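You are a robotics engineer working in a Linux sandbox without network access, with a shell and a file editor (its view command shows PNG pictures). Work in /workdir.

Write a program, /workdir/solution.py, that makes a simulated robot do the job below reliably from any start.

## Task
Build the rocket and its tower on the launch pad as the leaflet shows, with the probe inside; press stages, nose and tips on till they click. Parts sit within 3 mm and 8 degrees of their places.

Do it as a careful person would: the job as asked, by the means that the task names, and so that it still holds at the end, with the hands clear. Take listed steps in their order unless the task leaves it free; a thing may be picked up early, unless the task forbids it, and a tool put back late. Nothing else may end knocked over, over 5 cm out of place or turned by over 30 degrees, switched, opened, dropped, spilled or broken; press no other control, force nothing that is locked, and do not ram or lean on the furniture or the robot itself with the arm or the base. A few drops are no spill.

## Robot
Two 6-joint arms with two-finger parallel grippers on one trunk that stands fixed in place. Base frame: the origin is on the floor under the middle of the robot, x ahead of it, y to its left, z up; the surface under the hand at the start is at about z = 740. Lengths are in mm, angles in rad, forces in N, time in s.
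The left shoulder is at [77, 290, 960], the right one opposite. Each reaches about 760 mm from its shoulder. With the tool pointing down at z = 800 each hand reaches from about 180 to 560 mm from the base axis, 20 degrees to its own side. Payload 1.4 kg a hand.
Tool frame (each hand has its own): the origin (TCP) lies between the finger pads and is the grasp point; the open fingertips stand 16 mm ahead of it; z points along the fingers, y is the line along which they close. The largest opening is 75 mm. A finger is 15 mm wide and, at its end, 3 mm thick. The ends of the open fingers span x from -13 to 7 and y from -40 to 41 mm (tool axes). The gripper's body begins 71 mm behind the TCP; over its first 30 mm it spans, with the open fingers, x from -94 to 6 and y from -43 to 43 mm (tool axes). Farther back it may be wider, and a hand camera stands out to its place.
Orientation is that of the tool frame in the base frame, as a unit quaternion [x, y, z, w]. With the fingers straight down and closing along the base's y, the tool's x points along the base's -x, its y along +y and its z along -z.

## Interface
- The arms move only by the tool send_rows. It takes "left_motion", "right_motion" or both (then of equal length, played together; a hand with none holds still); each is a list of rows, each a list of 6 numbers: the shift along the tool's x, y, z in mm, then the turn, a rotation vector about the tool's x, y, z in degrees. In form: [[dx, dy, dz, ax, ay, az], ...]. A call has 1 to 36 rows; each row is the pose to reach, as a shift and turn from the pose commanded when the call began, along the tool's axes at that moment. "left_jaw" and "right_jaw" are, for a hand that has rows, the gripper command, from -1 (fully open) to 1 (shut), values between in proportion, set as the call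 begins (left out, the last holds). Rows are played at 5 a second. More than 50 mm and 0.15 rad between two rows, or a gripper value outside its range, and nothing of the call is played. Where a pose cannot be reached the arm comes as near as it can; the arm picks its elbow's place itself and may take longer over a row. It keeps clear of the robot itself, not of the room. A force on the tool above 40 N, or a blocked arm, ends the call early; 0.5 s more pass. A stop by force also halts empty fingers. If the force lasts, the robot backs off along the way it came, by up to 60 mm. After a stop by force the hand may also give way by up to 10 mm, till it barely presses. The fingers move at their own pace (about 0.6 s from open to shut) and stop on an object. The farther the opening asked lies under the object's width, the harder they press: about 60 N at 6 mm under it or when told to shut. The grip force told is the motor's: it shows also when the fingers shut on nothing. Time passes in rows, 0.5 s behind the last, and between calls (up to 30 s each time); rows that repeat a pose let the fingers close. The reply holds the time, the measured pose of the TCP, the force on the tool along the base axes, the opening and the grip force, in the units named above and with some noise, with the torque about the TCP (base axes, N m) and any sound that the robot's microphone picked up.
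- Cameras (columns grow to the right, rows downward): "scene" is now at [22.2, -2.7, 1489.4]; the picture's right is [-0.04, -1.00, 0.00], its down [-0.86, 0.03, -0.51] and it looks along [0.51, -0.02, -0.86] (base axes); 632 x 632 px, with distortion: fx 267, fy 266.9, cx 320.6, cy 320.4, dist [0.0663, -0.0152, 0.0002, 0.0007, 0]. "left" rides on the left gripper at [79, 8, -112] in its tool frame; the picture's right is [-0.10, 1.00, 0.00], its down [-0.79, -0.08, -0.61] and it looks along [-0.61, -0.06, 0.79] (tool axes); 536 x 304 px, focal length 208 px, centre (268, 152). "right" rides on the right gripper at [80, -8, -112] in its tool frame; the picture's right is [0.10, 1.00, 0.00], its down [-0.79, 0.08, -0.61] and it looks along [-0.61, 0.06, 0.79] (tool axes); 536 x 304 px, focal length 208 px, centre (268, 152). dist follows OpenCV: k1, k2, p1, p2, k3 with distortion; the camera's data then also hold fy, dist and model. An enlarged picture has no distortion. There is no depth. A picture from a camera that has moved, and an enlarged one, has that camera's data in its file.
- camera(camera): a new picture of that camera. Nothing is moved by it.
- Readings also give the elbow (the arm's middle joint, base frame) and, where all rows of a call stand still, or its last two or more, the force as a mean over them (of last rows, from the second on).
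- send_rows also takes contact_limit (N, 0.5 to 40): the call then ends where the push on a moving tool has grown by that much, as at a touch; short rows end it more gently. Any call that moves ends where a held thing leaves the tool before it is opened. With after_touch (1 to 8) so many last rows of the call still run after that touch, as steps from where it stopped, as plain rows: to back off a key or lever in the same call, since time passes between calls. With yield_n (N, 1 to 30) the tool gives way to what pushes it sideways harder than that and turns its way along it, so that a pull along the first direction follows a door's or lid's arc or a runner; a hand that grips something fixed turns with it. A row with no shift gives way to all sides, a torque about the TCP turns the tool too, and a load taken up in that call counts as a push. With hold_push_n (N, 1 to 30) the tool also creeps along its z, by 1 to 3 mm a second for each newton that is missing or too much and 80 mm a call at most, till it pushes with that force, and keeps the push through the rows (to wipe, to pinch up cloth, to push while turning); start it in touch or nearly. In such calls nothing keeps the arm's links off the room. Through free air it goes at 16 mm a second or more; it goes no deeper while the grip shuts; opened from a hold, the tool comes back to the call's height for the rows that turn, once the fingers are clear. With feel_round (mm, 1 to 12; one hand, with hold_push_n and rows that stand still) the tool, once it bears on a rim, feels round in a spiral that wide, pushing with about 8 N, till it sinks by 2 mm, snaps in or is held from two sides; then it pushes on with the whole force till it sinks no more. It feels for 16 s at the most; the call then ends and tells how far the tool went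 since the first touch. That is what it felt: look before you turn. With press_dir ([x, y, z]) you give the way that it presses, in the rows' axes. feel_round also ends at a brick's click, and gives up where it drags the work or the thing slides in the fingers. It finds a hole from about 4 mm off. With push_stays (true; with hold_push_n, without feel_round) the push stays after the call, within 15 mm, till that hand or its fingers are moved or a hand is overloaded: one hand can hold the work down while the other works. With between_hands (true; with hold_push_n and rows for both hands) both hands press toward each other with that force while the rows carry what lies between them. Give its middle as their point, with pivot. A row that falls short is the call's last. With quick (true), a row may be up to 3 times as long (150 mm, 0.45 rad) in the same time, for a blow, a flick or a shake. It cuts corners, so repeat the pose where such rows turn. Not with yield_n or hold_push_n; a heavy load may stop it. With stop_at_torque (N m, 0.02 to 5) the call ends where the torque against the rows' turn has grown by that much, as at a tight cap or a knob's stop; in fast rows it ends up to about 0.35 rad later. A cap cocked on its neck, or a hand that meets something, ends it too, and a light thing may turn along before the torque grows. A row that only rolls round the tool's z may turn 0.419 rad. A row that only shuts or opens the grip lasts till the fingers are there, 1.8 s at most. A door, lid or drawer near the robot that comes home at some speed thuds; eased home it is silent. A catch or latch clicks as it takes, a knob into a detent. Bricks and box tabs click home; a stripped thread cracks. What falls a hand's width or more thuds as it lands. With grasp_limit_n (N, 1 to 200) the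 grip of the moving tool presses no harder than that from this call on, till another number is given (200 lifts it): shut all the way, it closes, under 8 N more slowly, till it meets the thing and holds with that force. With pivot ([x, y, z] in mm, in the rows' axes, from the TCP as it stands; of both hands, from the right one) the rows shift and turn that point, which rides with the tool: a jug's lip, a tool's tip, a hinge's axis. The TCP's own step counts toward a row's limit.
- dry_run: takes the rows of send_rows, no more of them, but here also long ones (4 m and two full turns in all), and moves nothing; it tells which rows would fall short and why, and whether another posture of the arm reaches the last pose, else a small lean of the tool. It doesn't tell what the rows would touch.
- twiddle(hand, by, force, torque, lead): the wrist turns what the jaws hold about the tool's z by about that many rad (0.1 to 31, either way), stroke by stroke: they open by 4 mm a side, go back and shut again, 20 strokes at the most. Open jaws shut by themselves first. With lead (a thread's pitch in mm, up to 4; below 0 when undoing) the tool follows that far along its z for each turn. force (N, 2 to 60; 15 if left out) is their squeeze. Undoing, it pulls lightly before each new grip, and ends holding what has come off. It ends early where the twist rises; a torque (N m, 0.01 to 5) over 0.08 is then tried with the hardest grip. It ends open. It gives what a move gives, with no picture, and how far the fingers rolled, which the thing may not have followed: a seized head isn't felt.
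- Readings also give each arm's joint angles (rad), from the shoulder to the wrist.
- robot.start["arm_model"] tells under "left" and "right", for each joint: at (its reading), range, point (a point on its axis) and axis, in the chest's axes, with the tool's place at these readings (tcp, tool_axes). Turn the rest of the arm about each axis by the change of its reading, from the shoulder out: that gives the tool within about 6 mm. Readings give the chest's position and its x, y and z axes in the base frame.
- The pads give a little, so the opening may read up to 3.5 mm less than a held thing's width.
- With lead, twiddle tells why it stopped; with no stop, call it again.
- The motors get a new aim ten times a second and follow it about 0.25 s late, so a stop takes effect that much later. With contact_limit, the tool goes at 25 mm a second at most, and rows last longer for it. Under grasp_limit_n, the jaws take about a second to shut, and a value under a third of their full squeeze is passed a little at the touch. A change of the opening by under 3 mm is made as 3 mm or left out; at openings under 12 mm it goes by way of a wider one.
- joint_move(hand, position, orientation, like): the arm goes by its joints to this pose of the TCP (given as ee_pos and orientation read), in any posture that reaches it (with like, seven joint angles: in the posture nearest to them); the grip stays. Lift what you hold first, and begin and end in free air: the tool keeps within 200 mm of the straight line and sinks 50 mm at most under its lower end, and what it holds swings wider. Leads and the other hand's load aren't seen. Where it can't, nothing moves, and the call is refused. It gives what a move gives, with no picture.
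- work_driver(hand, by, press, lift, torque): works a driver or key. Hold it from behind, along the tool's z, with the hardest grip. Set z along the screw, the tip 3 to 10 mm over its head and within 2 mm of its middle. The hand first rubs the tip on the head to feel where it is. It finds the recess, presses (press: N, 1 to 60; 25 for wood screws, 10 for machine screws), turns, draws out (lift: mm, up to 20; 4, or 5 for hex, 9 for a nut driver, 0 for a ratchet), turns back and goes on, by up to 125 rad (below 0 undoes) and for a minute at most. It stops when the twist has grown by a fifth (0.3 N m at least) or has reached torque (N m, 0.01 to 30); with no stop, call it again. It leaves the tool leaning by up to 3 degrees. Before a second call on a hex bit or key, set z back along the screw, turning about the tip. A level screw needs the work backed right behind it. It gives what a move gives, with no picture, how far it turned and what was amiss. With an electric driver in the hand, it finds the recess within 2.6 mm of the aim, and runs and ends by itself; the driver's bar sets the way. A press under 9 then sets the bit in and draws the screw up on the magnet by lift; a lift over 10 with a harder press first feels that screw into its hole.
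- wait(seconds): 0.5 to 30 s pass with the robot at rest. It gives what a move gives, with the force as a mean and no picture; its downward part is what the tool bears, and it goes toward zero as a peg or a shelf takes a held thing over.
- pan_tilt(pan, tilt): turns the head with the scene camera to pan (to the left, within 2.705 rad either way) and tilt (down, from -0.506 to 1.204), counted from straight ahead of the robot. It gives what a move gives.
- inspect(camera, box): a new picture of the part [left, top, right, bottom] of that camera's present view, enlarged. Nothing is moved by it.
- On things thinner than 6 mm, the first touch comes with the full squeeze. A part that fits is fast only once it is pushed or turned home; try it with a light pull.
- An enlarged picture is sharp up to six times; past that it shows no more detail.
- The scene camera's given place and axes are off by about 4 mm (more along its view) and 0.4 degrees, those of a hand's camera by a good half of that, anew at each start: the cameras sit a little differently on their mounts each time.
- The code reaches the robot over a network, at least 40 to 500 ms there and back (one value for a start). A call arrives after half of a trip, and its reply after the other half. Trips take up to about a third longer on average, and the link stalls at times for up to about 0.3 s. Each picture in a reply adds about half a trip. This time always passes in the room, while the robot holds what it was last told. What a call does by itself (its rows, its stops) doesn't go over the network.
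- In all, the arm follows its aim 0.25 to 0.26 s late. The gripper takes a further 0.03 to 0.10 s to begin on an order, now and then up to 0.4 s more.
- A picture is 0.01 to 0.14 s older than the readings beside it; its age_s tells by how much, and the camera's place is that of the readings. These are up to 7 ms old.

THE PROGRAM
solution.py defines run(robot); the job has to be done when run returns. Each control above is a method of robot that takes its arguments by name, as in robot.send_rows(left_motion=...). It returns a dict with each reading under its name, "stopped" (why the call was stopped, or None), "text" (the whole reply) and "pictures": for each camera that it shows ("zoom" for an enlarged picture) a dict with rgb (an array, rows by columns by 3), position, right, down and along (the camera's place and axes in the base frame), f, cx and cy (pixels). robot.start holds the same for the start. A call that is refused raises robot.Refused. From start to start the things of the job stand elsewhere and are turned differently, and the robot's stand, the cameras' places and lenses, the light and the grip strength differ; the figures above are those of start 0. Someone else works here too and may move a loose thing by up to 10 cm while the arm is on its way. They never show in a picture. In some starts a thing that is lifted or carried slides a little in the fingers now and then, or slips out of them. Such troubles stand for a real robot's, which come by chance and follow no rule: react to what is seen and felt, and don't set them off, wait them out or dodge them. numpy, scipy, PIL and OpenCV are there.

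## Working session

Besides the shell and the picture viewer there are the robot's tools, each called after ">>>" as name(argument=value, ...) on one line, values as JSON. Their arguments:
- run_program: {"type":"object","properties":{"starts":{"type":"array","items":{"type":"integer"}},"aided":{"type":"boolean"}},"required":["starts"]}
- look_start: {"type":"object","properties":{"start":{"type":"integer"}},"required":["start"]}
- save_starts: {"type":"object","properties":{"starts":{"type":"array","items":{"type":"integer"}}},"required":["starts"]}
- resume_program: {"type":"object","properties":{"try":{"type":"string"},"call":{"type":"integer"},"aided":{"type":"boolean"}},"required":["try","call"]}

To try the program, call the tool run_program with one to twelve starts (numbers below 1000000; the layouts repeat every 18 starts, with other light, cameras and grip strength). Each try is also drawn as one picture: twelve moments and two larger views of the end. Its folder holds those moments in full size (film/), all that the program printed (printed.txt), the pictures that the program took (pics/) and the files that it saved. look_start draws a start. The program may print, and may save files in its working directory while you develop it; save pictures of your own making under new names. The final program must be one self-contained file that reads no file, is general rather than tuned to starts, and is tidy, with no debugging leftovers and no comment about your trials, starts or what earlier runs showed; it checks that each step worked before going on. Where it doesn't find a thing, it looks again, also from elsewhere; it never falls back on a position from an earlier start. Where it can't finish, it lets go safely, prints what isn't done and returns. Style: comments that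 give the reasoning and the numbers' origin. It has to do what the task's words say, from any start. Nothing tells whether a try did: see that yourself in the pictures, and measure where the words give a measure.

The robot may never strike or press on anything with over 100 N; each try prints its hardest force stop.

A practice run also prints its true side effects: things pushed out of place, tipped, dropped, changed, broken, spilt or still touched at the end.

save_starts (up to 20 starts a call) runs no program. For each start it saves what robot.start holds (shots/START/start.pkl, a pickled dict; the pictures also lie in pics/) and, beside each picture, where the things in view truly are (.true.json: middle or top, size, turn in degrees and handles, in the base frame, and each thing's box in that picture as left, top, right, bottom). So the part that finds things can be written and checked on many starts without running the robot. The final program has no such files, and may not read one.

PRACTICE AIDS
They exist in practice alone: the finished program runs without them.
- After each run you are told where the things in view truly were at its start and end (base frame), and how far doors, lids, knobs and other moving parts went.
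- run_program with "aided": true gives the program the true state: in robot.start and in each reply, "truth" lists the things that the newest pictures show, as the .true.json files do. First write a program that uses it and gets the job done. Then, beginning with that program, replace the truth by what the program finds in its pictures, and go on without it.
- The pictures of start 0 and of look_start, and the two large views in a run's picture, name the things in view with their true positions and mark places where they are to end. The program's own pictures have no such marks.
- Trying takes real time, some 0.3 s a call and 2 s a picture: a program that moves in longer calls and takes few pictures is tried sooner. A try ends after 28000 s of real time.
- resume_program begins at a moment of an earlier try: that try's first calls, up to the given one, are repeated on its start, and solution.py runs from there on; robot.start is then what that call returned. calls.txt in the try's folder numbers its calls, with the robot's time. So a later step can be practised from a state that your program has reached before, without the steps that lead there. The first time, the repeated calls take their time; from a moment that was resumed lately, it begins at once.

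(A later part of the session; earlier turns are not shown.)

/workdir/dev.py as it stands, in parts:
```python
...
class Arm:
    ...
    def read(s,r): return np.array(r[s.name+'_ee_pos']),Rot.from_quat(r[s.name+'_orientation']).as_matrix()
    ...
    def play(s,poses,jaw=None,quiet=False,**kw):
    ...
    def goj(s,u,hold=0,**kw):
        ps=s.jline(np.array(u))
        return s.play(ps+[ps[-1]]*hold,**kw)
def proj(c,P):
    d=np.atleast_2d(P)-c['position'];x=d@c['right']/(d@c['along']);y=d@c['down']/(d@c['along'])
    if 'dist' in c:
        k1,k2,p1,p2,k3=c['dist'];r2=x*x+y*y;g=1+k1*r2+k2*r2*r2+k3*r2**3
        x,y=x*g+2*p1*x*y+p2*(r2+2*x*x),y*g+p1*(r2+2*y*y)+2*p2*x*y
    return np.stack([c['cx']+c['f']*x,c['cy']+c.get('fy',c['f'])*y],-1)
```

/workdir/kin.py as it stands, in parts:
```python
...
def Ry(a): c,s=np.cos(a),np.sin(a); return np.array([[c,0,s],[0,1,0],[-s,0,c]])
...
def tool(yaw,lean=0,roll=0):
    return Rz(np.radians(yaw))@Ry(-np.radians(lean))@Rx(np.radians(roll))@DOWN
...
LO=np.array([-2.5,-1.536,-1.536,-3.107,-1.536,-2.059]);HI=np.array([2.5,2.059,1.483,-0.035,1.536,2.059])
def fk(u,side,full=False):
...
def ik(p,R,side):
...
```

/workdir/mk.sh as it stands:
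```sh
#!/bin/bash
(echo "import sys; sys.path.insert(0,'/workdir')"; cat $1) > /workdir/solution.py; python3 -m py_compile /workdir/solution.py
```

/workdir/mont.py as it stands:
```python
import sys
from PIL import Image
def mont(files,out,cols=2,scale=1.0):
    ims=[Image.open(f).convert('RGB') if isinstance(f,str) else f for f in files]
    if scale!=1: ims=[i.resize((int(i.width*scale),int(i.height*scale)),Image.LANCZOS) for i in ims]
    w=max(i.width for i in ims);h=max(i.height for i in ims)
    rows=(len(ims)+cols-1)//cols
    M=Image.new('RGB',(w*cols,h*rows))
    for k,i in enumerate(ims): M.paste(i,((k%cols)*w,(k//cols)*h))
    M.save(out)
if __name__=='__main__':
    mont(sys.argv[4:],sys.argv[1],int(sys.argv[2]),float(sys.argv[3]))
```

View /workdir/tmp/a.png

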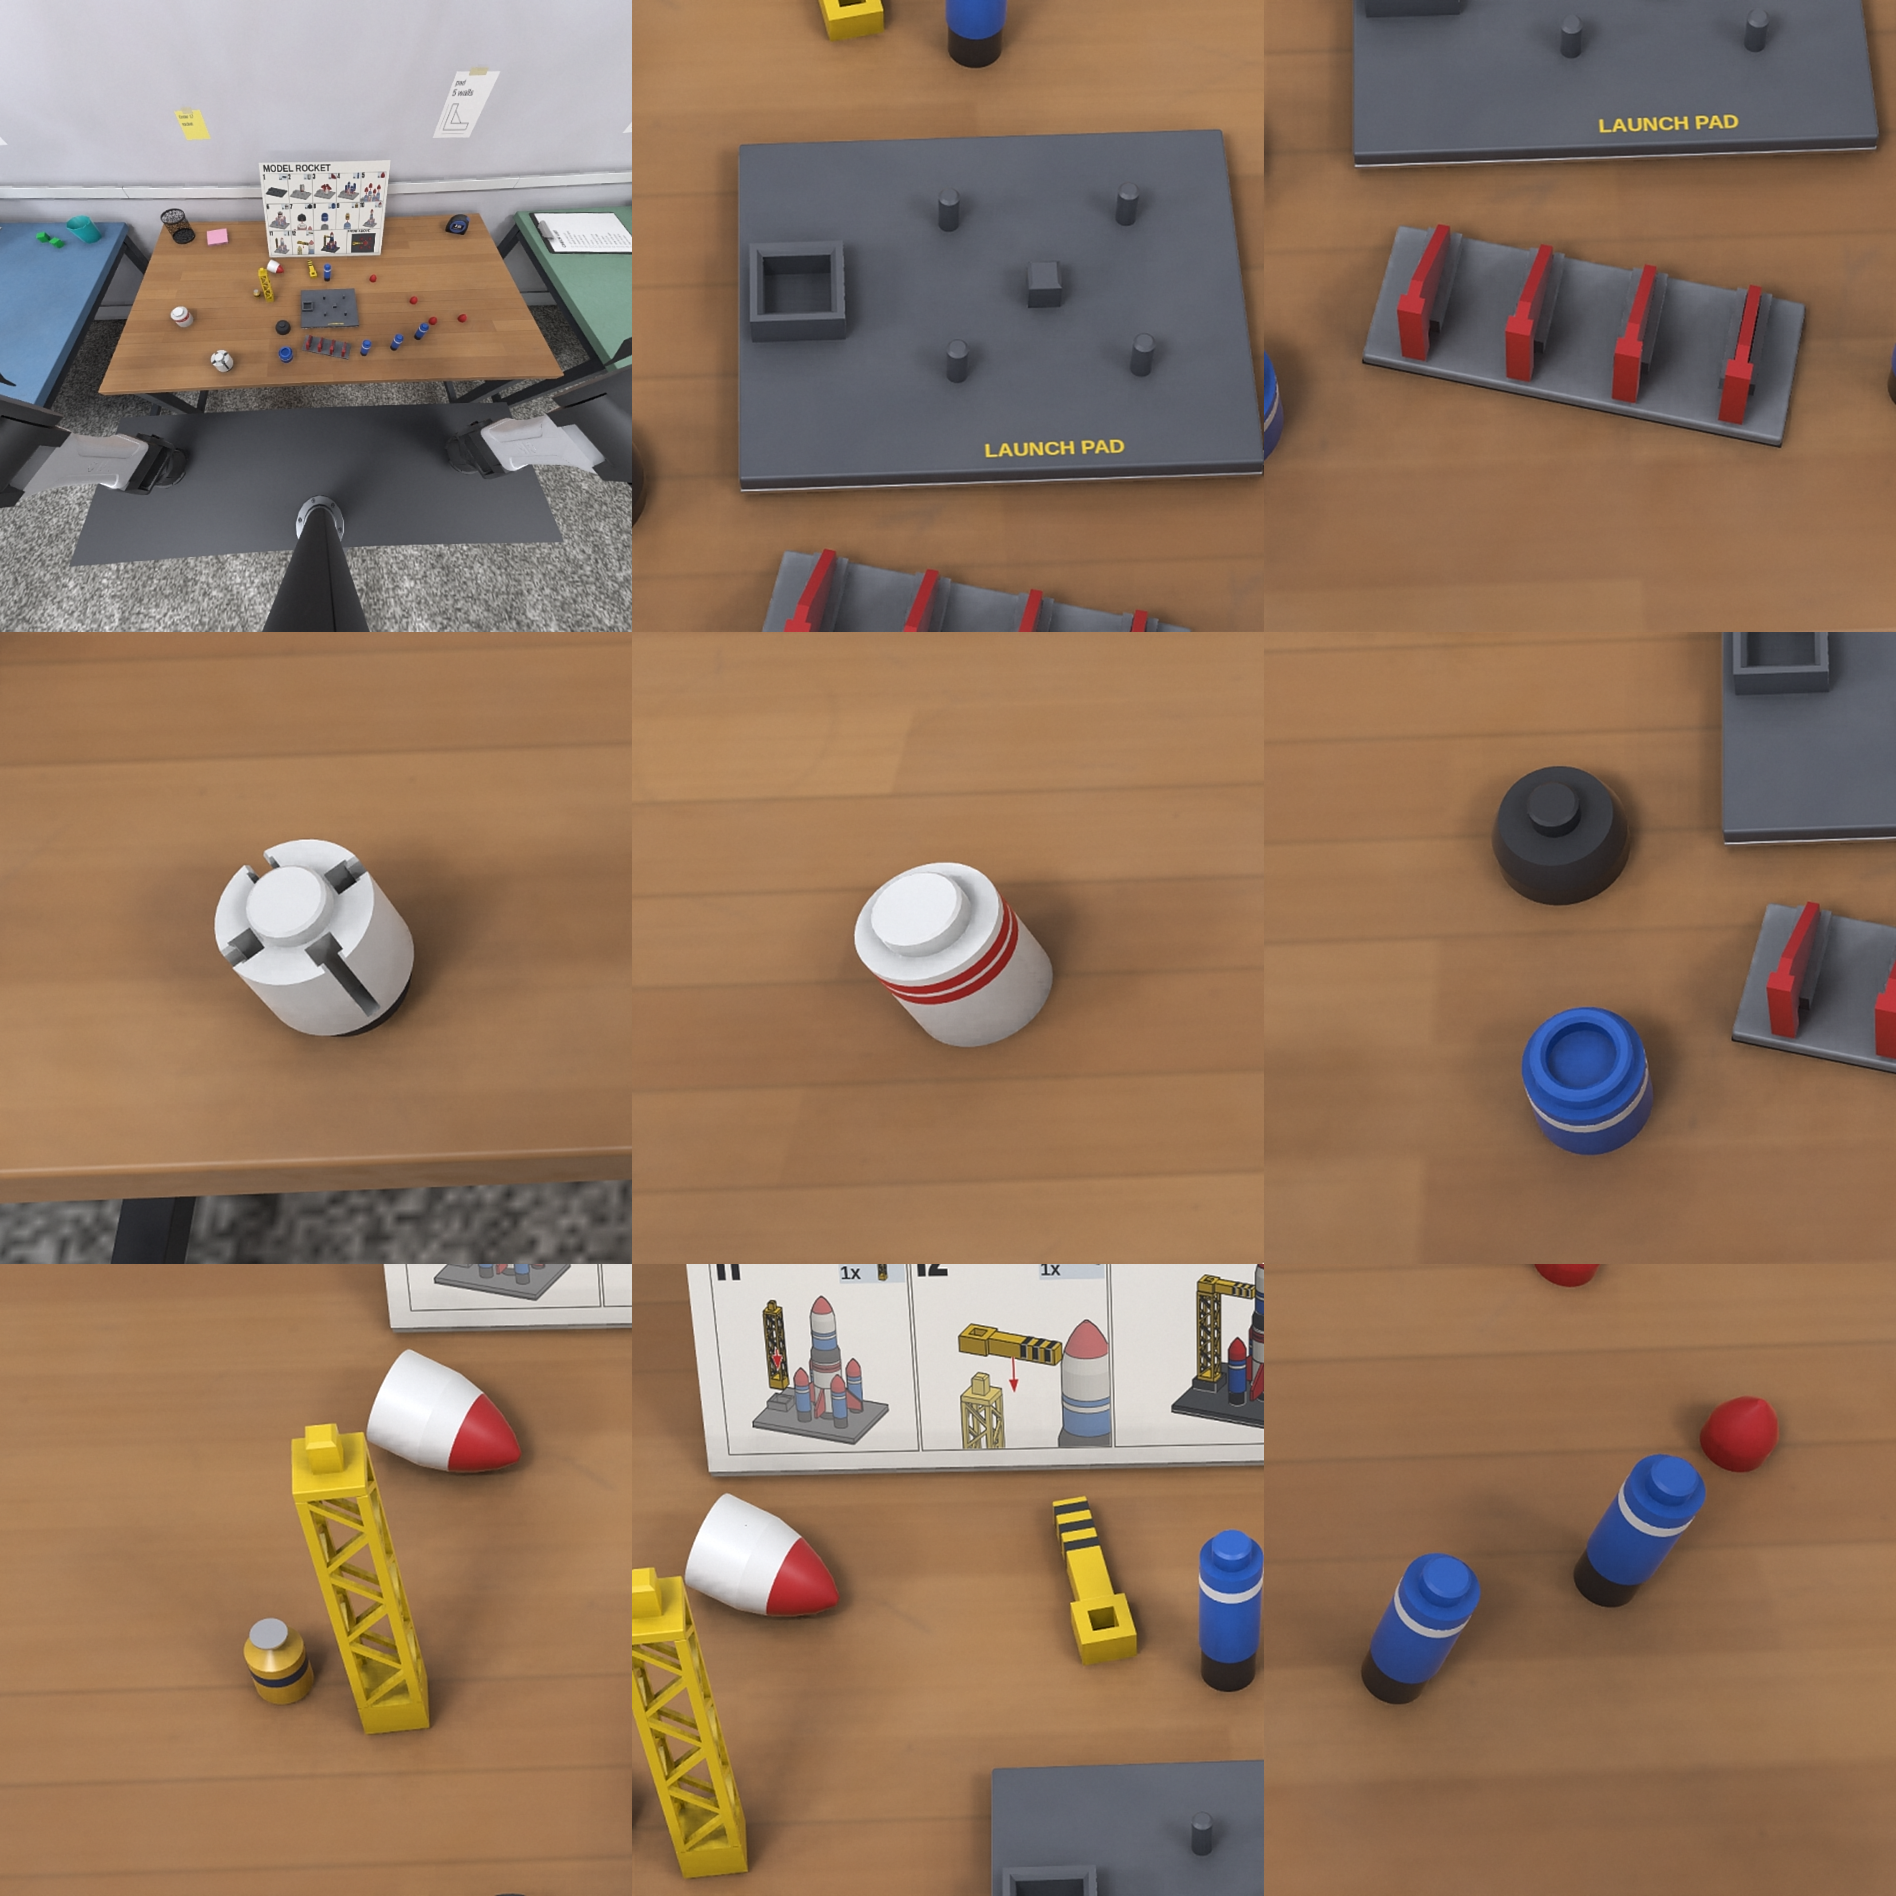

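```bash
cd /workdir; cat > tools.py <<'EOF'
import json, glob, numpy as np, cv2
from PIL import Image
def load(path):
    path=path[:-4] if path.endswith('.png') else path
    c=json.load(open(path+'.json'))
    c={k:(np.array(v,float) if isinstance(v,list) else v) for k,v in c.items()}
    c['rgb']=np.array(Image.open(path+'.png').convert('RGB'))
    return c
def back(c,u,v,z):
    d=c['along']+c['right']*(u-c['cx'])/c['f']+c['down']*(v-c['cy'])/c['f']
    return c['position']+d*(z-c['position'][2])/d[2]
EOF
python3 -c "
from tools import *
np.set_printoptions(precision=1,suppress=True)
P='runs/006_start0/pics/'
c=load(P+'005_zoom')
o=back(c,1044-632,275,762)
print('peg',o)
for n,u,v,z in [('c',739,145,750),('c',1222,129,750),('c',740,477,750),('foot',741,491,740),('pin',949,196,765),('pin',1128,190,765),('pin',957,347,765),('pin',1144,341,765),('pinfoot',949,222,750),('pinfoot',957,373,750),('sock',750,244,765),('sock',844,241,765),('sock',750,315,765),('sock',846,312,765),('sockfoot',751,340,750),('in',763,257,765),('in',831,254,765),('peg',1028,263,762),('peg',1060,288,762),('pegfoot',1060,306,750),('text',985,456,750),('text',1124,440,750)]:
    print(n,back(c,u-632,v,z)-o)
c=load(P+'006_zoom')
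for n,u,v,z in [('c',1398,227,746),('c',1805,304,746),('c',1781,439,746),('c',1364,356,746),('foot',1781,446,740),('bar',1398,298,785.5),('bar',1423,303,785.5),('bar',1725,391,785.5),('bar',1749,395,785.5),('barfoot',1719,419,746),('tip',1750,287,755)]:
    print(n,back(c,u-1264,v,z))
# pixel convention: native against enlarged
for a,b in [('017_left','018_zoom'),('028_left','029_zoom'),('061_right','062_zoom'),('066_right','067_zoom')]:
    A=load(P+a);B=load(P+b);s=B['f']/A['f']
    M=np.array([[1/s,0,A['cx']-.5-(B['cx']-.5)/s],[0,1/s,A['cy']-.5-(B['cy']-.5)/s]])
    W=cv2.warpAffine(A['rgb'],M,(536,304),flags=cv2.INTER_CUBIC|cv2.WARP_INVERSE_MAP)
    g=lambda x:cv2.GaussianBlur(x[...,2].astype('f4'),(0,0),3)
    w=np.eye(2,3,dtype='f4');cv2.findTransformECC(g(W),g(B['rgb']),w,cv2.MOTION_AFFINE,(3,100,1e-7));print(s,w@[268,152,1]-[268,152],w[0,0]*1000,w[1,1]*1000,A['position'],B['position'])
"
```

```text
peg [514.8 -68.  762. ]
c [ 72.6 111.5 -12. ]
c [ 73.1 -73.8 -12. ]
c [-73.3 111.3 -12. ]
foot [-73.3 111.6 -22. ]
pin [34.5 33.   3. ]
pin [ 34.7 -33.3   3. ]
pin [-31.7  33.2   3. ]
pin [-31.8 -33.5   3. ]
pinfoot [ 33.5  32.9 -12. ]
pinfoot [-33.2  33.1 -12. ]
sock [ 15.8 106.6   3. ]
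sock [15.8 72.3  3. ]
sock [-15.2 106.7   3. ]
sock [-15.3  72.3   3. ]
sockfoot [-16.2 107.3 -12. ]
in [  9.8 101.9   3. ]
in [10.2 77.2  3. ]
peg [ 5.5  5.5 -0. ]
peg [-5.9 -5.4 -0. ]
pegfoot [ -5.8  -6.  -12. ]
text [-68.1  24.8 -12. ]
text [-63.5 -24.8 -12. ]
c [413.5  28.4 746. ]
c [ 378.5 -109.9  746. ]
c [329.6 -97.2 746. ]
c [364.9  40.4 746. ]
foot [329.6 -97.7 740. ]
bar [366.8  27.  785.5]
bar [364.7  19.  785.5]
bar [330.2 -76.  785.5]
bar [328.5 -83.4 785.5]
barfoot [337.5 -77.3 746. ]
tip [381.2 -90.6 755. ]
3.1334613538166107 [ 0.5 -7.5] 1006.62555 1012.9765 [273.9 263.4 895.7] [274.5 263.3 895.2]
2.435909745559289 [-0.2 -5.5] 1004.0507 1013.2042 [380.8 387.1 849.6] [381.6 387.4 849.5]
3.1334613538166107 [-2.2 -5.4] 1008.25024 1012.7122 [318.1 -85.2 903.1] [318.4 -85.1 902.8]
2.2333173307729233 [ 0.5 -5.1] 1000.3352 1016.67346 [ 278.8 -321.2  869.1] [ 279.3 -321.3  868.8]
```

```bash
mkdir -p /workdir/src; cd /workdir; cat > src/p0_head.py <<'EOF'
import itertools

import cv2
import numpy as np
from scipy.spatial import ConvexHull
from scipy.spatial.transform import Rotation

# ---------------------------------------------------------------------------
# Poses (4 x 4 matrices, mm) and twists (turn in rad, then shift in mm)
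# ---------------------------------------------------------------------------

TABLE_Z = 740.0
DEG = np.pi / 180


def pose(R=None, t=(0, 0, 0)):
    T = np.eye(4)
    if R is not None:
        T[:3, :3] = R
    T[:3, 3] = t
    return T


def shift(x, y, z):
    return pose(t=(x, y, z))


def rot(axis, angle):
    """A turn about the x (0), y (1) or z (2) axis."""
    T = np.eye(4)
    i, j = (axis + 1) % 3, (axis + 2) % 3
    T[i, i] = T[j, j] = np.cos(angle)
    T[j, i] = np.sin(angle)
    T[i, j] = -T[j, i]
    return T


def inverse(T):
    return pose(T[:3, :3].T, -T[:3, :3].T @ T[:3, 3])


def apply(T, points):
    return np.asarray(points, float) @ T[:3, :3].T + T[:3, 3]


def small_pose(twist):
    return pose(Rotation.from_rotvec(twist[:3]).as_matrix(), twist[3:])


def twist_of(T):
    return np.r_[Rotation.from_matrix(T[:3, :3]).as_rotvec(), T[:3, 3]]


def adjoint(T):
    """Takes a twist in the frame T to the same twist in T's parent frame."""
    A = np.zeros((6, 6))
    A[:3, :3] = A[3:, 3:] = T[:3, :3]
    A[3:, :3] = np.cross(T[:3, 3], T[:3, :3].T).T
    return A


def unit(v):
    return v / (np.linalg.norm(v, axis=-1, keepdims=True) + 1e-12)


def wrap(angle, period=2 * np.pi):
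    return (angle + period / 2) % period - period / 2


def yaw_of(T):
    return np.arctan2(T[1, 0], T[0, 0])


def on_table(x, y, yaw=0.0):
    return shift(x, y, TABLE_Z) @ rot(2, yaw)

EOF
cat > src/p1_shapes.py <<'EOF'

# ---------------------------------------------------------------------------
# Shapes: turned solids and convex blocks, which rays can hit and which have edges
# ---------------------------------------------------------------------------

# Colours of faces that look up, as the scene camera shows them in neutral light.
# UNKNOWN stands for whatever has no one colour (a lattice, print, the room).
(UNKNOWN, WOOD, WHITE, RED, BLUE, BLACK, YELLOW, NAVY, SILVER, SLATE, GREY, RUBBER) = range(12)
PALETTE = np.array([(0, 0, 0), (160, 112, 72), (220, 220, 220), (170, 35, 38), (38, 88, 182),
                    (48, 46, 49), (212, 175, 40), (32, 38, 66), (170, 170, 176), (88, 90, 100),
                    (115, 115, 121), (48, 47, 48)], float)
EDGE_STEP = 1.6     # mm between the points at which an edge is looked for


def fractions(length):
    n = int(length / EDGE_STEP + 0.37) + 1
    return (np.arange(n) + 0.5) / n


class Turned:
    """A solid of revolution. Its outline runs from the axis at the bottom out, up and back in;
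    each (radius, height, colour) gives the colour of the stretch that ends there."""

    def __init__(self, outline, at=(0, 0)):
        self.r, self.z, colour = np.array(outline, float).T
        self.colour = colour[1:].astype(int)
        self.at = np.array([at[0], at[1], 0.0])
        self.dr, self.dz = np.diff(self.r), np.diff(self.z)

    def fixed_edges(self):
        """Rings where the colour changes or the outline bends by over 20 degrees."""
        slope = np.arctan2(self.dz, self.dr)
        for k in range(1, len(self.dr)):
            if self.colour[k] != self.colour[k - 1] or abs(wrap(slope[k] - slope[k - 1])) > 20 * DEG:
                a = 2 * np.pi * fractions(2 * np.pi * self.r[k])
                c, s = np.cos(a), np.sin(a)
                yield (np.c_[self.r[k] * c, self.r[k] * s, self.z[k] + 0 * a] + self.at,
                       np.c_[-s, c, 0 * a])

    def outline_edges(self, eye):
        """The lines along which the sight from `eye` grazes each conical stretch."""
        e = eye - self.at
        for r, z, dr, dz in zip(self.r, self.z, self.dr, self.dz):
            if dz < 1.5:
                continue
            cos = (r + dr * (e[2] - z) / dz) / (np.hypot(e[0], e[1]) + 1e-9)
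            if abs(cos) < 1:
                s = fractions(np.hypot(dr, dz))[:, None]
                for a in np.arctan2(e[1], e[0]) + np.arccos(cos) * np.array([-1, 1]):
                    along = np.array([dr * np.cos(a), dr * np.sin(a), dz])
                    foot = np.array([r * np.cos(a), r * np.sin(a), z]) + self.at
                    yield foot + s * along, np.tile(unit(along), (len(s), 1))

    def hit(self, eye, rays):
        """For each ray: distance to the first face it meets, that face's normal and its colour."""
        e = eye - self.at
        dx, dy, dw = rays.T[:, :, None]
        r, z, dr = self.r[:-1], self.z[:-1], self.dr
        flat = np.abs(self.dz) < 0.05
        dz = np.where(flat, 1.0, self.dz)
        r0, r1 = r + dr * (e[2] - z) / dz, dr * dw / dz     # the cone's radius along the ray
        a, b = dx * dx + dy * dy - r1 * r1, e[0] * dx + e[1] * dy - r0 * r1
        with np.errstate(invalid='ignore', divide='ignore'):
            root = np.sqrt(b * b - a * (e[0] ** 2 + e[1] ** 2 - r0 * r0))
            t = np.where(flat, (z - e[2]) / dw, (-b - np.sign(dz) * root) / a)
            s = np.where(flat, (np.hypot(e[0] + t * dx, e[1] + t * dy) - r) / (dr + 1e-9),
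                         (e[2] + t * dw - z) / dz)
            t = np.where((s >= 0) & (s <= 1) & (t > 0), t, np.inf)
        k = t.argmin(1)
        t = t.min(1)
        out = unit(e[:2] + np.where(np.isfinite(t), t, 0)[:, None] * rays[:, :2])
        return t, unit(np.c_[out * self.dz[k, None], -dr[k]]), self.colour[k]

    def corners(self):
        a = np.arange(12) * np.pi / 6
        return np.vstack([np.c_[r * np.cos(a), r * np.sin(a), z + 0 * a]
                          for r, z in zip(self.r, self.z)]) + self.at


class Block:
    """The convex hull of some points, in one colour."""

    def __init__(self, points, colour):
        self.points, self.colour = np.array(points, float), colour
        self.hull = ConvexHull(self.points)
        self.planes = np.unique(self.hull.equations.round(5), axis=0)

    def fixed_edges(self):
        """Creases of over 20 degrees."""
        hull, ends = self.hull, []
        for i, others in enumerate(hull.neighbors):
            for j in others[others > i]:
                if hull.equations[i, :3] @ hull.equations[j, :3] < np.cos(20 * DEG):
                    ends.append(sorted(set(hull.simplices[i]) & set(hull.simplices[j])))
        for a, b in self.points[sorted(ends)]:
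            s = fractions(np.linalg.norm(b - a))[:, None]
            yield a + s * (b - a), np.tile(unit(b - a), (len(s), 1))

    def outline_edges(self, eye):
        return ()

    def hit(self, eye, rays):
        rate = rays @ self.planes[:, :3].T + 1e-12
        t = -(self.planes[:, :3] @ eye + self.planes[:, 3]) / rate
        entry = np.where(rate < 0, t, -np.inf)
        t_in, t_out = entry.max(1), np.where(rate > 0, t, np.inf).min(1)
        return (np.where((t_in < t_out) & (t_in > 0), t_in, np.inf),
                self.planes[entry.argmax(1), :3], np.full(len(rays), self.colour))

    def corners(self):
        return self.points


def box(xs, ys, zs, colour, place=np.eye(4)):
    return Block(apply(place, list(itertools.product(xs, ys, zs))), colour)


def prism(outline, zs, colour, place=np.eye(4)):
    return Block(apply(place, [(x, y, z) for x, y in outline for z in zs]), colour)


def square_post(half, z0, z1, bevel, colour):
    """A square peg with a bevelled top."""
    return Block([(sx * h, sy * h, z) for sx in (-1, 1) for sy in (-1, 1)
                  for h, z in ((half, z0), (half, z1 - bevel), (half - bevel, z1))], colour)


QUARTERS = [rot(2, k * np.pi / 2) for k in range(4)]


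class Shape:
    """Some solids that move together."""

    def __init__(self, solids):
        self.solids = solids
        self.corners = np.vstack([s.corners() for s in solids])
        self.centre = (self.corners.min(0) + self.corners.max(0)) / 2
        self.radius = np.linalg.norm(self.corners - self.centre, axis=1).max() + 0.5
        edges = [e for s in solids if np.any(s.colour != UNKNOWN) for e in s.fixed_edges()]
        self.fixed = [np.vstack(part) for part in zip(*edges)] if edges else [np.zeros((0, 3))] * 2

    def edges(self, eye):
        """Points on all edges that may show from `eye`, and the edges' directions there."""
        edges = [self.fixed] + [e for s in self.solids for e in s.outline_edges(eye)]
        return [np.vstack(part) for part in zip(*edges)]

    def hit(self, eye, rays):
        best, normal, colour = self.solids[0].hit(eye, rays)
        for solid in self.solids[1:]:
            t, n, c = solid.hit(eye, rays)
            nearer = t < best
            best[nearer], normal[nearer], colour[nearer] = t[nearer], n[nearer], c[nearer]
        return best, normal, colour

EOF
cat > src/p3_edges.py <<'EOF'

# ---------------------------------------------------------------------------
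# Pictures: where a shape's edges should show, and where they do
# ---------------------------------------------------------------------------

class Picture:
    """A picture without distortion; `given` is the camera's pose as the robot reports it."""

    def __init__(self, data):
        self.rgb = np.asarray(data['rgb'], np.float32)
        self.f = data['f']
        self.centre = np.array([data['cx'], data['cy']]) - 0.5    # as array indices
        self.size = np.array(self.rgb.shape[1::-1])
        axes = np.array([data['right'], data['down'], data['along']]).T
        self.given = pose(Rotation.from_matrix(axes).as_matrix(), data['position'])
        self.blurred = {}

    def pixels(self, points):
        """Pixels of points that are given in the camera's frame."""
        return self.centre + self.f * points[..., :2] / np.maximum(points[..., 2:], 1e-3)

    def rays(self, pixels):
        return unit(np.c_[(pixels - self.centre) / self.f, np.ones(len(pixels))])

    def inside(self, pixels, margin=0):
        return np.all((pixels >= margin) & (pixels <= self.size - 1 - margin), axis=-1)

    def sample(self, pixels, blur=0.6):
        """Colours at an (n, m, 2) array of pixels."""
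        if blur not in self.blurred:
            self.blurred[blur] = cv2.GaussianBlur(self.rgb, (0, 0), blur)
        return cv2.remap(self.blurred[blur], pixels.astype(np.float32), None, cv2.INTER_LINEAR,
                         borderMode=cv2.BORDER_REPLICATE)


def cast(things, eye, rays):
    """Follows rays (base frame) into a list of (shape, pose). Gives the distance, the index of
    the thing met (-1 for none), its colour's name and the colour to be expected in a picture."""
    with np.errstate(divide='ignore'):
        depth = np.where(rays[:, 2] < -0.02, (TABLE_Z - eye[2]) / rays[:, 2], np.inf)
    colour = np.where(np.isfinite(depth), WOOD, UNKNOWN)
    which, upward = np.full(len(rays), -1), np.ones(len(rays))
    for i, (shape, T) in enumerate(things):
        to_centre = apply(T, shape.centre) - eye
        near = np.flatnonzero(to_centre @ to_centre - np.maximum(rays @ to_centre, 0) ** 2 < shape.radius ** 2)
        if len(near):
            t, normal, c = shape.hit(apply(inverse(T), eye), rays[near] @ T[:3, :3])
            first = t < depth[near]
            k = near[first]
            depth[k], which[k], colour[k], upward[k] = t[first], i, c[first], normal[first] @ T[2, :3]
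    # The light is soft and from above: walls show about 0.72 of the brightness of tops.
    return depth, which, colour, PALETTE[colour] * (0.72 + 0.28 * upward[:, None])


class Edges:
    """The edge points of things[wanted] that show in a picture, each with the change of colour
    that is expected across it. Rays cast just to both sides of a point tell both."""

    def __init__(self, picture, camera, things, wanted, spacing=3.0):
        eye, to_camera = camera[:3, 3], inverse(camera)
        found = [(np.zeros((0, 3)),) * 2 + (np.zeros(0, int),) * 2]
        for i in wanted:
            shape, T = things[i]
            centre = apply(to_camera @ T, shape.centre)
            reach = 2 * picture.f * shape.radius / max(centre[2] - shape.radius, 1)
            if centre[2] > -shape.radius and picture.inside(picture.pixels(centre), -reach):
                points, along = shape.edges(apply(inverse(T), eye))
                every = int(spacing * np.linalg.norm(centre) / picture.f / EDGE_STEP) + 1
                index = np.arange(0, len(points), every)
                found.append((points[index], along[index], np.full(len(index), i), index))
        self.picture = picture
        self.points, self.along, self.owner, self.index = (np.concatenate(part) for part in zip(*found))
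        self.place(camera, [T for _, T in things])
        self.keep((self.seen[:, 2] > 25) & picture.inside(self.pixel, 2))

        distance = np.linalg.norm(self.seen, axis=1)
        aside = np.maximum(1.2, 0.3 * picture.f / distance)[:, None] * self.normal
        rays = picture.rays(np.vstack([self.pixel - aside, self.pixel + aside])) @ camera[:3, :3].T
        depth, which, colour, rgb = (a.reshape(2, len(distance), *a.shape[1:]) for a in cast(things, eye, rays))
        slack = 1.0 + 7.0 * distance / picture.f + 0.035 * distance * (picture.f > 0) * 0.6
        own = (which == self.owner) & (np.abs(depth - distance) < slack)
        self.contrast, self.sides = rgb[1] - rgb[0], np.moveaxis(rgb, 0, 1)
        self.colours = colour.T
        self.keep(own.any(0) & (depth > distance - slack).all(0) & (colour != UNKNOWN).all(0)
                  & (np.linalg.norm(self.contrast, axis=1) > 20))

    def keep(self, mask):
        for name, value in list(vars(self).items()):
            if isinstance(value, np.ndarray):
                setattr(self, name, value[mask])

    def place(self, camera, poses):
        """Projects the points for these poses of the camera and the things."""
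        T = (inverse(camera) @ np.array(poses))[self.owner]
        self.seen = np.einsum('nij,nj->ni', T[:, :3, :3], self.points) + T[:, :3, 3]
        ahead = self.seen + 0.1 * np.einsum('nij,nj->ni', T[:, :3, :3], self.along)
        self.pixel = self.picture.pixels(self.seen)
        self.normal = unit(self.picture.pixels(ahead) - self.pixel)[:, ::-1] * [-1, 1]

    def jacobian(self):
        """Pixels across the edge for a twist of its thing, taken in the camera's frame."""
        n, p = self.normal, self.seen
        g = np.c_[n, -(n * p[:, :2]).sum(1) / p[:, 2]] * self.picture.f / p[:, 2:]
        return np.c_[np.cross(p, g), g]

    def strength(self, change):
        """How much (n, m, 3) changes of colour look like the expected ones, from 0 to 1."""
        size = np.linalg.norm(self.contrast, axis=1)[:, None]
        along = np.maximum(np.einsum('nmc,nc->nm', change, self.contrast) / size, 0)
        alike = along / (np.linalg.norm(change, axis=2) + 1.0)
        return along * alike ** 2 / (along + 0.25 * size + 4)

    def match(self, reach):
        """Looks across each edge up to `reach` px. Gives the offset to the likeliest step of
        colour, and that step's strength."""
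        step = 0.5 if reach <= 4 else 1.0 if reach <= 10 else 2.0
        s = np.arange(-int(reach / step) - 3, int(reach / step) + 4) * step
        line = self.pixel[:, None] + s[:, None] * self.normal[:, None]
        tangent = max(1.0, step) * (self.normal[:, ::-1] * [1, -1])[:, None]
        colour = sum(self.picture.sample(line + k * tangent, max(0.6, step * 0.7)) for k in (-1, 0, 1)) / 3
        change, s = colour[:, 4:] - colour[:, :-4], s[2:-2]
        steep = np.einsum('nmc,nc->nm', change, self.contrast)
        peak = (steep[:, 1:-1] >= steep[:, :-2]) & (steep[:, 1:-1] > steep[:, 2:])
        strength = self.strength(change)[:, 1:-1] * peak * self.picture.inside(line[:, 3:-3], 1)
        k = (strength * np.exp(-0.5 * (s[1:-1] / reach) ** 2)).argmax(1)
        rows = np.arange(len(k))
        a, b, c = (steep[rows, k + j] for j in range(3))
        return s[k + 1] + step * np.clip(0.5 * (a - c) / (a - 2 * b + c - 1e-9), -0.5, 0.5), strength[rows, k]

    def score(self, pixels, width):
        """Mean strength of the edges when they are put at (n, m, 2) pixels, for each of the m."""
        aside = width * self.normal[:, None]
        blur = max(0.6, round(0.6 * width, 1))
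        change = self.picture.sample(pixels + aside, blur) - self.picture.sample(pixels - aside, blur)
        return (self.strength(change) * self.picture.inside(pixels)).mean(0)

EOF
cat > dims.py <<'EOF'
import json,os
exec(open('/workdir/src/p0_head.py').read());exec(open('/workdir/src/p1_shapes.py').read());exec(open('/workdir/src/p3_edges.py').read())
D=dict(padx=73,pady0=-73,pady1=112,padh=10,base=1.5,pin=33.2,pinr=4,pinh=26,peg=6,pegh=22,socky=90,socko=16.5,socki=12.5,sockh=25,
 nozr0=20,nozr1=16,nozh=12,tailh=60,stud=13,slot0=13.4,slot1=20.6,slotw=4.4,gap=2.5,slotz=20,
 lth=47,b0=30,b1=35.5,b2=37,b3=42.5,lstud=13,
 colh0=10,colr=20,colh=23,cstud=8,
 uth=30,ub0=21,ub1=26,ustud=16.5,cup=11.6,cupz=30,
 prh=21,pb0=11,pb1=16.5,prc=26,prn=3,prd=7,prz=29.5,
 bor0=11,bor1=10.5,bnz=12,bb0=53,bb1=59,bh=66,bstud=7,
 tr0=12,tz0=10,tr1=10.2,tz1=16.5,tr2=6.5,tz2=22,th=28,
 nz0=20,nr1=18.5,nz1=26,nr2=15,nz2=36,nr3=9,nz3=47,nr4=3,nz4=55,
 barx=7,fin1=14,finz=9,fint=2,finh=39.5,
 rx0=-25,rx1=25,ry=72,rh=6,railx0=-10,railx1=22,raili=2.4,railo=5.4,railh=14,
 tb=12,tt0=136,tt1=144,tp=5,tpost=3,
 ah=11,ab=7,abh=10,ahole=5.4,as0=41,asw=4,asp=9)
if os.path.exists('/workdir/dims.json'): D.update(json.load(open('/workdir/dims.json')))
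def stud(r,z0,z1,c,b=1.0): return [(r,z0,c),(r,z1-b,c),(r-b,z1,c),(0,z1,c)]
def build(name,D):
    d=type('d',(),D)
    if name=='pad':
        S=[box((-d.padx,d.padx),(d.pady0,d.pady1),(d.base,d.padh),SLATE),box((-d.padx,d.padx),(d.pady0,d.pady1),(0,d.base),UNKNOWN),square_post(d.peg,d.padh,d.pegh,1,SLATE)]
        S+=[Turned([(0,d.padh,0)]+stud(d.pinr,d.padh,d.pinh,SLATE),apply(Q,[d.pin,d.pin,0])) for Q in QUARTERS]
        S+=[box((d.socki,d.socko),(-d.socko,d.socko),(d.padh,d.sockh),SLATE,shift(0,d.socky,0)@Q) for Q in QUARTERS]
    if name=='tail':
        S=[Turned([(0,0,0),(d.nozr0,0,BLACK),(d.nozr1,d.nozh,BLACK),(24,d.nozh,WHITE),(24,d.slotz,WHITE),(d.stud,d.slotz,WHITE)]+stud(d.stud,d.tailh,68,WHITE)[1:])]
        for Q in QUARTERS:
            a=np.linspace(np.arcsin(d.slotw/24),np.pi/2-np.arcsin(d.slotw/24),12)
            S.append(prism(list(24*np.c_[np.cos(a),np.sin(a)])+[(d.slot0,d.slotw),(d.slotw,d.slot0)],(d.slotz,d.tailh),WHITE,Q))
            for s in (-1,1): S.append(prism([(d.slot1,s*d.gap),(np.sqrt(576-d.gap**2),s*d.gap),(np.sqrt(576-d.slotw**2),s*d.slotw),(d.slot1,s*d.slotw)],(d.slotz,d.tailh-1.5),WHITE,Q))
        S.append(prism([apply(Q,[d.slot0,s*d.slotw,0])[:2] for Q in QUARTERS for s in(-1,1)],(d.slotz,d.tailh),WHITE))
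    if name=='lower':
        S=[Turned([(0,0,0),(24,0,WHITE),(24,d.b0,WHITE),(24,d.b1,RED),(24,d.b2,WHITE),(24,d.b3,RED),(24,d.lth,WHITE)]+stud(d.lstud,d.lth,55,WHITE))]
    if name=='collar':
        S=[Turned([(0,0,0),(24,0,BLACK),(24,d.colh0,BLACK),(d.colr,d.colh,BLACK)]+stud(d.cstud,d.colh,31,BLACK))]
    if name=='upper':
        S=[Turned([(0,0,0),(20,0,BLUE),(20,d.ub0,BLUE),(20,d.ub1,WHITE),(20,d.uth,BLUE)]+stud(d.ustud,d.uth,38,BLUE)[:3]+[(d.cup+1,38,BLUE),(d.cup,37,BLUE),(d.cup,d.cupz,BLUE),(0,d.cupz,BLUE)])]
    if name=='probe':
        S=[Turned([(0,0,0),(11,0,YELLOW),(11,d.pb0,YELLOW),(11,d.pb1,NAVY),(11,d.prh,YELLOW),(d.prn,d.prc,YELLOW),(d.prd,d.prz,SILVER),(d.prd,31,SILVER),(0,31,SILVER)])]
    if name=='booster':
        S=[Turned([(0,0,0),(d.bor0,0,BLACK),(d.bor1,d.bnz,BLACK),(12,d.bnz,BLUE),(12,d.bb0,BLUE),(12,d.bb1,WHITE),(12,d.bh,BLUE)]+stud(d.bstud,d.bh,74,BLUE))]
    if name=='tip':
        S=[Turned([(0,0,0),(d.tr0,0,RED),(d.tr0,d.tz0,RED),(d.tr1,d.tz1,RED),(d.tr2,d.tz2,RED),(1,d.th,RED),(0,d.th,RED)])]
    if name=='nose':
        S=[Turned([(0,15,0),(17,15,WHITE),(17,0,WHITE),(20,0,WHITE),(20,d.nz0,WHITE),(d.nr1,d.nz1,WHITE),(d.nr2,d.nz2,WHITE),(d.nr3,d.nz3,RED),(d.nr4,d.nz4,RED),(0.5,57,RED),(0,57,RED)])]
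    if name=='fin':
        S=[box((0,d.barx),(-4,4),(0,d.finh),RED),Block([(x,y,z) for x,z in[(d.barx,0),(46,0),(46,d.finz),(d.fin1,d.finh),(d.barx,d.finh)] for y in(-d.fint,d.fint)],RED)]
    if name=='rack':
        S=[box((d.rx0,d.rx1),(-d.ry,d.ry),(0,d.rh),GREY)]+[box((d.railx0,d.railx1),(y+s*d.raili,y+s*d.railo),(d.rh,d.railh),GREY) for y in(-54,-18,18,54) for s in(-1,1)]
    if name=='tower':
        S=[box((-12,12),(-12,12),(0,d.tb),YELLOW),box((-12,12),(-12,12),(d.tt0,d.tt1),YELLOW),square_post(d.tp,d.tt1,154,1,YELLOW),box((-11.5,11.5),(-11.5,11.5),(d.tb,d.tt0),UNKNOWN)]+[box((12-d.tpost,12),(12-d.tpost,12),(d.tb,d.tt0),YELLOW,Q) for Q in QUARTERS]
    if name=='arm':
        S=[box((d.ahole,d.ah),(-d.ah,d.ah),(0,13),YELLOW,Q) for Q in QUARTERS]
        xs=[d.ah]+[d.as0+k*d.asp+j*d.asw for k in range(3) for j in(0,1)]+[66]
        S+=[box(xs[k:k+2],(-d.ab,d.ab),(0,d.abh),BLACK if k%2 else YELLOW) for k in range(7)]
    return Shape(S)
def overlay(pic,cam,things,wanted=None,scale=1,E=None):
    if E is None: E=Edges(pic,cam,things,range(len(things)) if wanted is None else wanted)
    im=cv2.resize(pic.rgb.astype('u1'),None,fx=scale,fy=scale,interpolation=cv2.INTER_CUBIC)
    off,st=E.match(2.5) if len(E.pixel) else ([],[])
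    for p,o,s in zip(E.pixel,off,st):
        cv2.circle(im,tuple(np.round(((p+.5)*scale-.5)*4).astype(int)),4,(0,255,0) if s>.2 and abs(o)<1.2 else (255,0,255),-1,cv2.LINE_AA,2)
    return im
EOF
cat > t1.py <<'EOF'
from tools import *
from dims import *
import time
from mont import mont
def things0(D):
    L=[('pad',on_table(514.8,-68,0)),('tail',on_table(321,264,-50*DEG)),('lower',on_table(483,416)),('collar',on_table(440,100)),('upper',on_table(342,87)),('probe',on_table(571,192)),
    ('tower',on_table(558,149,-85*DEG)),('arm',on_table(683,4,11*DEG)@shift(-27.5,0,0)),('nose',shift(682,130,758)@rot(2,-60*DEG)@rot(1,104*DEG)@shift(0,0,-28.5)),('rack',on_table(367.5,-35.5,-15*DEG))]
    L+=[('booster',on_table(*p)) for p in[(638,-51),(394,-323),(360,-242),(346,-148)]]
    L+=[('fin',on_table(367.5,-35.5,-15*DEG)@shift(-23,y,6)) for y in(-54,-18,18,54)]
    return L
if __name__=='__main__':
    L=things0(D);sh={n:build(n,D) for n,_ in L}
    ims=[]
    for k in (5,6,9,10,11,12):
        p=Picture(load('runs/006_start0/pics/%03d_zoom'%k));t=time.time()
        ims.append(Image.fromarray(overlay(p,p.given,[(sh[n],T) for n,T in L])));print(time.time()-t)
    mont(ims,'tmp/a.png',3)
EOF
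python3 t1.py
```

```text
0.04477691650390625
0.03862953186035156
0.02590775489807129
0.019767045974731445
0.0342097282409668
0.010866165161132812
```

```bash
cd /workdir; cat > body.py <<'EOF'
from dev import *
def run(robot):
    L=Arm(robot,'left');R=Arm(robot,'right')
    park=lambda A:A.goj([A.side*1.2,-0.15,0.1,-0.15,0,0],quiet=True)
    park(L);park(R)
    out={'truth':robot.camera(camera='scene')['truth'],'views':[],'tiles':[]}
    c=robot.camera(camera='scene')['pictures']['scene']
    for x in (380,620):
        for y in (-300,-30,250):
            u=proj(c,[x,y,760])[0];out['tiles'].append(robot.inspect(camera='scene',box=[int(u[0]-65),int(u[1]-65),int(u[0]+65),int(u[1]+65)])['pictures']['zoom'])
    rng=np.random.default_rng(1)
    def view(A,tag):
        p=robot.camera(camera=A.name)['pictures'][A.name]
        out['views'].append(dict(arm=A.name,tag=tag,pic=p,r={k:v for k,v in A.r.items() if k not in('pictures','truth')},cmd=ik(A.p,A.R,A.side)))
    for A in (L,R):
        n=0
        while n<36:
            yaw=rng.uniform(-110,110)-A.side*25;lean=rng.uniform(-30,50);Rt=tool(yaw,lean,rng.uniform(-15,15))
            P=np.array([rng.uniform(400,560),rng.uniform(-120,120)+A.side*60,750])
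            d=Rt@Ry(np.radians(15))@np.array([-0.61,0,0.79])
            if d[2]>-0.5: continue
            z=rng.uniform(950,1080)
            cam=P-d*(z-750)/-d[2];p=cam-Rt@[79.5,8*A.side,-112]
            u=ik(p,Rt,A.side)
            if u is None or p[2]<935 or cam[2]<940 or p[0]<200 or np.any(u<LO+.1) or np.any(u>HI-.06) or u[2]<-1.1: continue
            u0=ik(A.p,A.R,A.side)
            if min(fk(u0+(u-u0)*s,A.side)[0][2] for s in np.linspace(0,1,10))<925: continue
            n+=1
            A.goj(u,quiet=True)
            if n==2:
                for k in range(10): view(A,'settle')
            A.r=robot.wait(seconds=1.0);view(A,'pose')
            if n in(5,15):
                for j in range(6):
                    for s in (1,1,-1,-1,-1,-1,1,1):
                        u[j]+=s*0.02;A.play([fk(u,A.side)]*3,quiet=True);view(A,'step%d'%j)
        park(A)
    pickle.dump(out,open('cal.pkl','wb'))
EOF
./mk.sh body.py
```

```text
(no output)
```

>>> run_program(starts=[0], aided=true)

```text
start 0: the program ran to its end; ended at 553 s after 632 calls; force stops 0; side effects: none; picture: runs/007_start0/film.png
truly, at the start (base frame, mm): rocket tail middle [321.0, 264.0, 774.0], turned -50.0 degrees; rocket fin middle [381.0, 17.0, 766.0], turned -15.0 degrees; rocket fin middle [372.0, -18.0, 766.0], turned -15.0 degrees; rocket fin middle [363.0, -53.0, 766.0], turned -15.0 degrees; rocket fin middle [354.0, -88.0, 766.0], turned -15.0 degrees; space probe middle [571.0, 192.0, 755.0], turned 36.0 degrees; side booster middle [638.0, -51.0, 777.0], turned 109.0 degrees; side booster middle [394.0, -323.0, 777.0], turned -126.0 degrees; side booster middle [360.0, -242.0, 777.0], turned 161.0 degrees; side booster middle [346.0, -148.0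, 777.0], turned -145.0 degrees; launch tower middle [558.0, 149.0, 817.0], turned -85.0 degrees; tower arm middle [683.0, 4.0, 746.0], turned 11.0 degrees; lower tank middle [483.0, 416.0, 767.0], turned 57.0 degrees; tapered collar middle [440.0, 100.0, 755.0], turned -103.0 degrees; upper tank middle [342.0, 87.0, 759.0], turned -152.0 degrees; nose cone middle [682.0, 130.0, 758.0], turned -60.0 degrees
truly, at the end (base frame, mm): rocket tail middle [321.0, 264.0, 774.0], turned -50.0 degrees; rocket fin middle [381.0, 17.0, 766.0], turned -15.0 degrees; rocket fin middle [372.0, -18.0, 766.0], turned -15.0 degrees; rocket fin middle [363.0, -53.0, 766.0], turned -15.0 degrees; rocket fin middle [354.0, -88.0, 766.0], turned -15.0 degrees; space probe middle [571.0, 192.0, 755.0], turned 36.0 degrees; side booster middle [638.0, -51.0, 777.0], turned 109.0 degrees; side booster middle [394.0, -323.0, 777.0], turned -126.0 degrees; side booster middle [360.0, -242.0, 777.0], turned 161.0 degrees; side booster middle [346.0, -148.0, 777.0], turned -145.0 degrees; launch tower middle [558.0, 149.0, 817.0], turned -85.0 degrees; tower arm middle [683.0, 4.0, 746.0], turned 11.0 degrees; lower tank middle [483.0, 416.0, 767.0], turned 57.0 degrees; tapered collar middle [440.0, 100.0, 755.0], turned -103.0 degrees; upper tank middle [342.0, 87.0, 759.0], turned -152.0 degrees; nose cone middle [682.0, 130.0, 758.0], turned -60.0 degrees
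```

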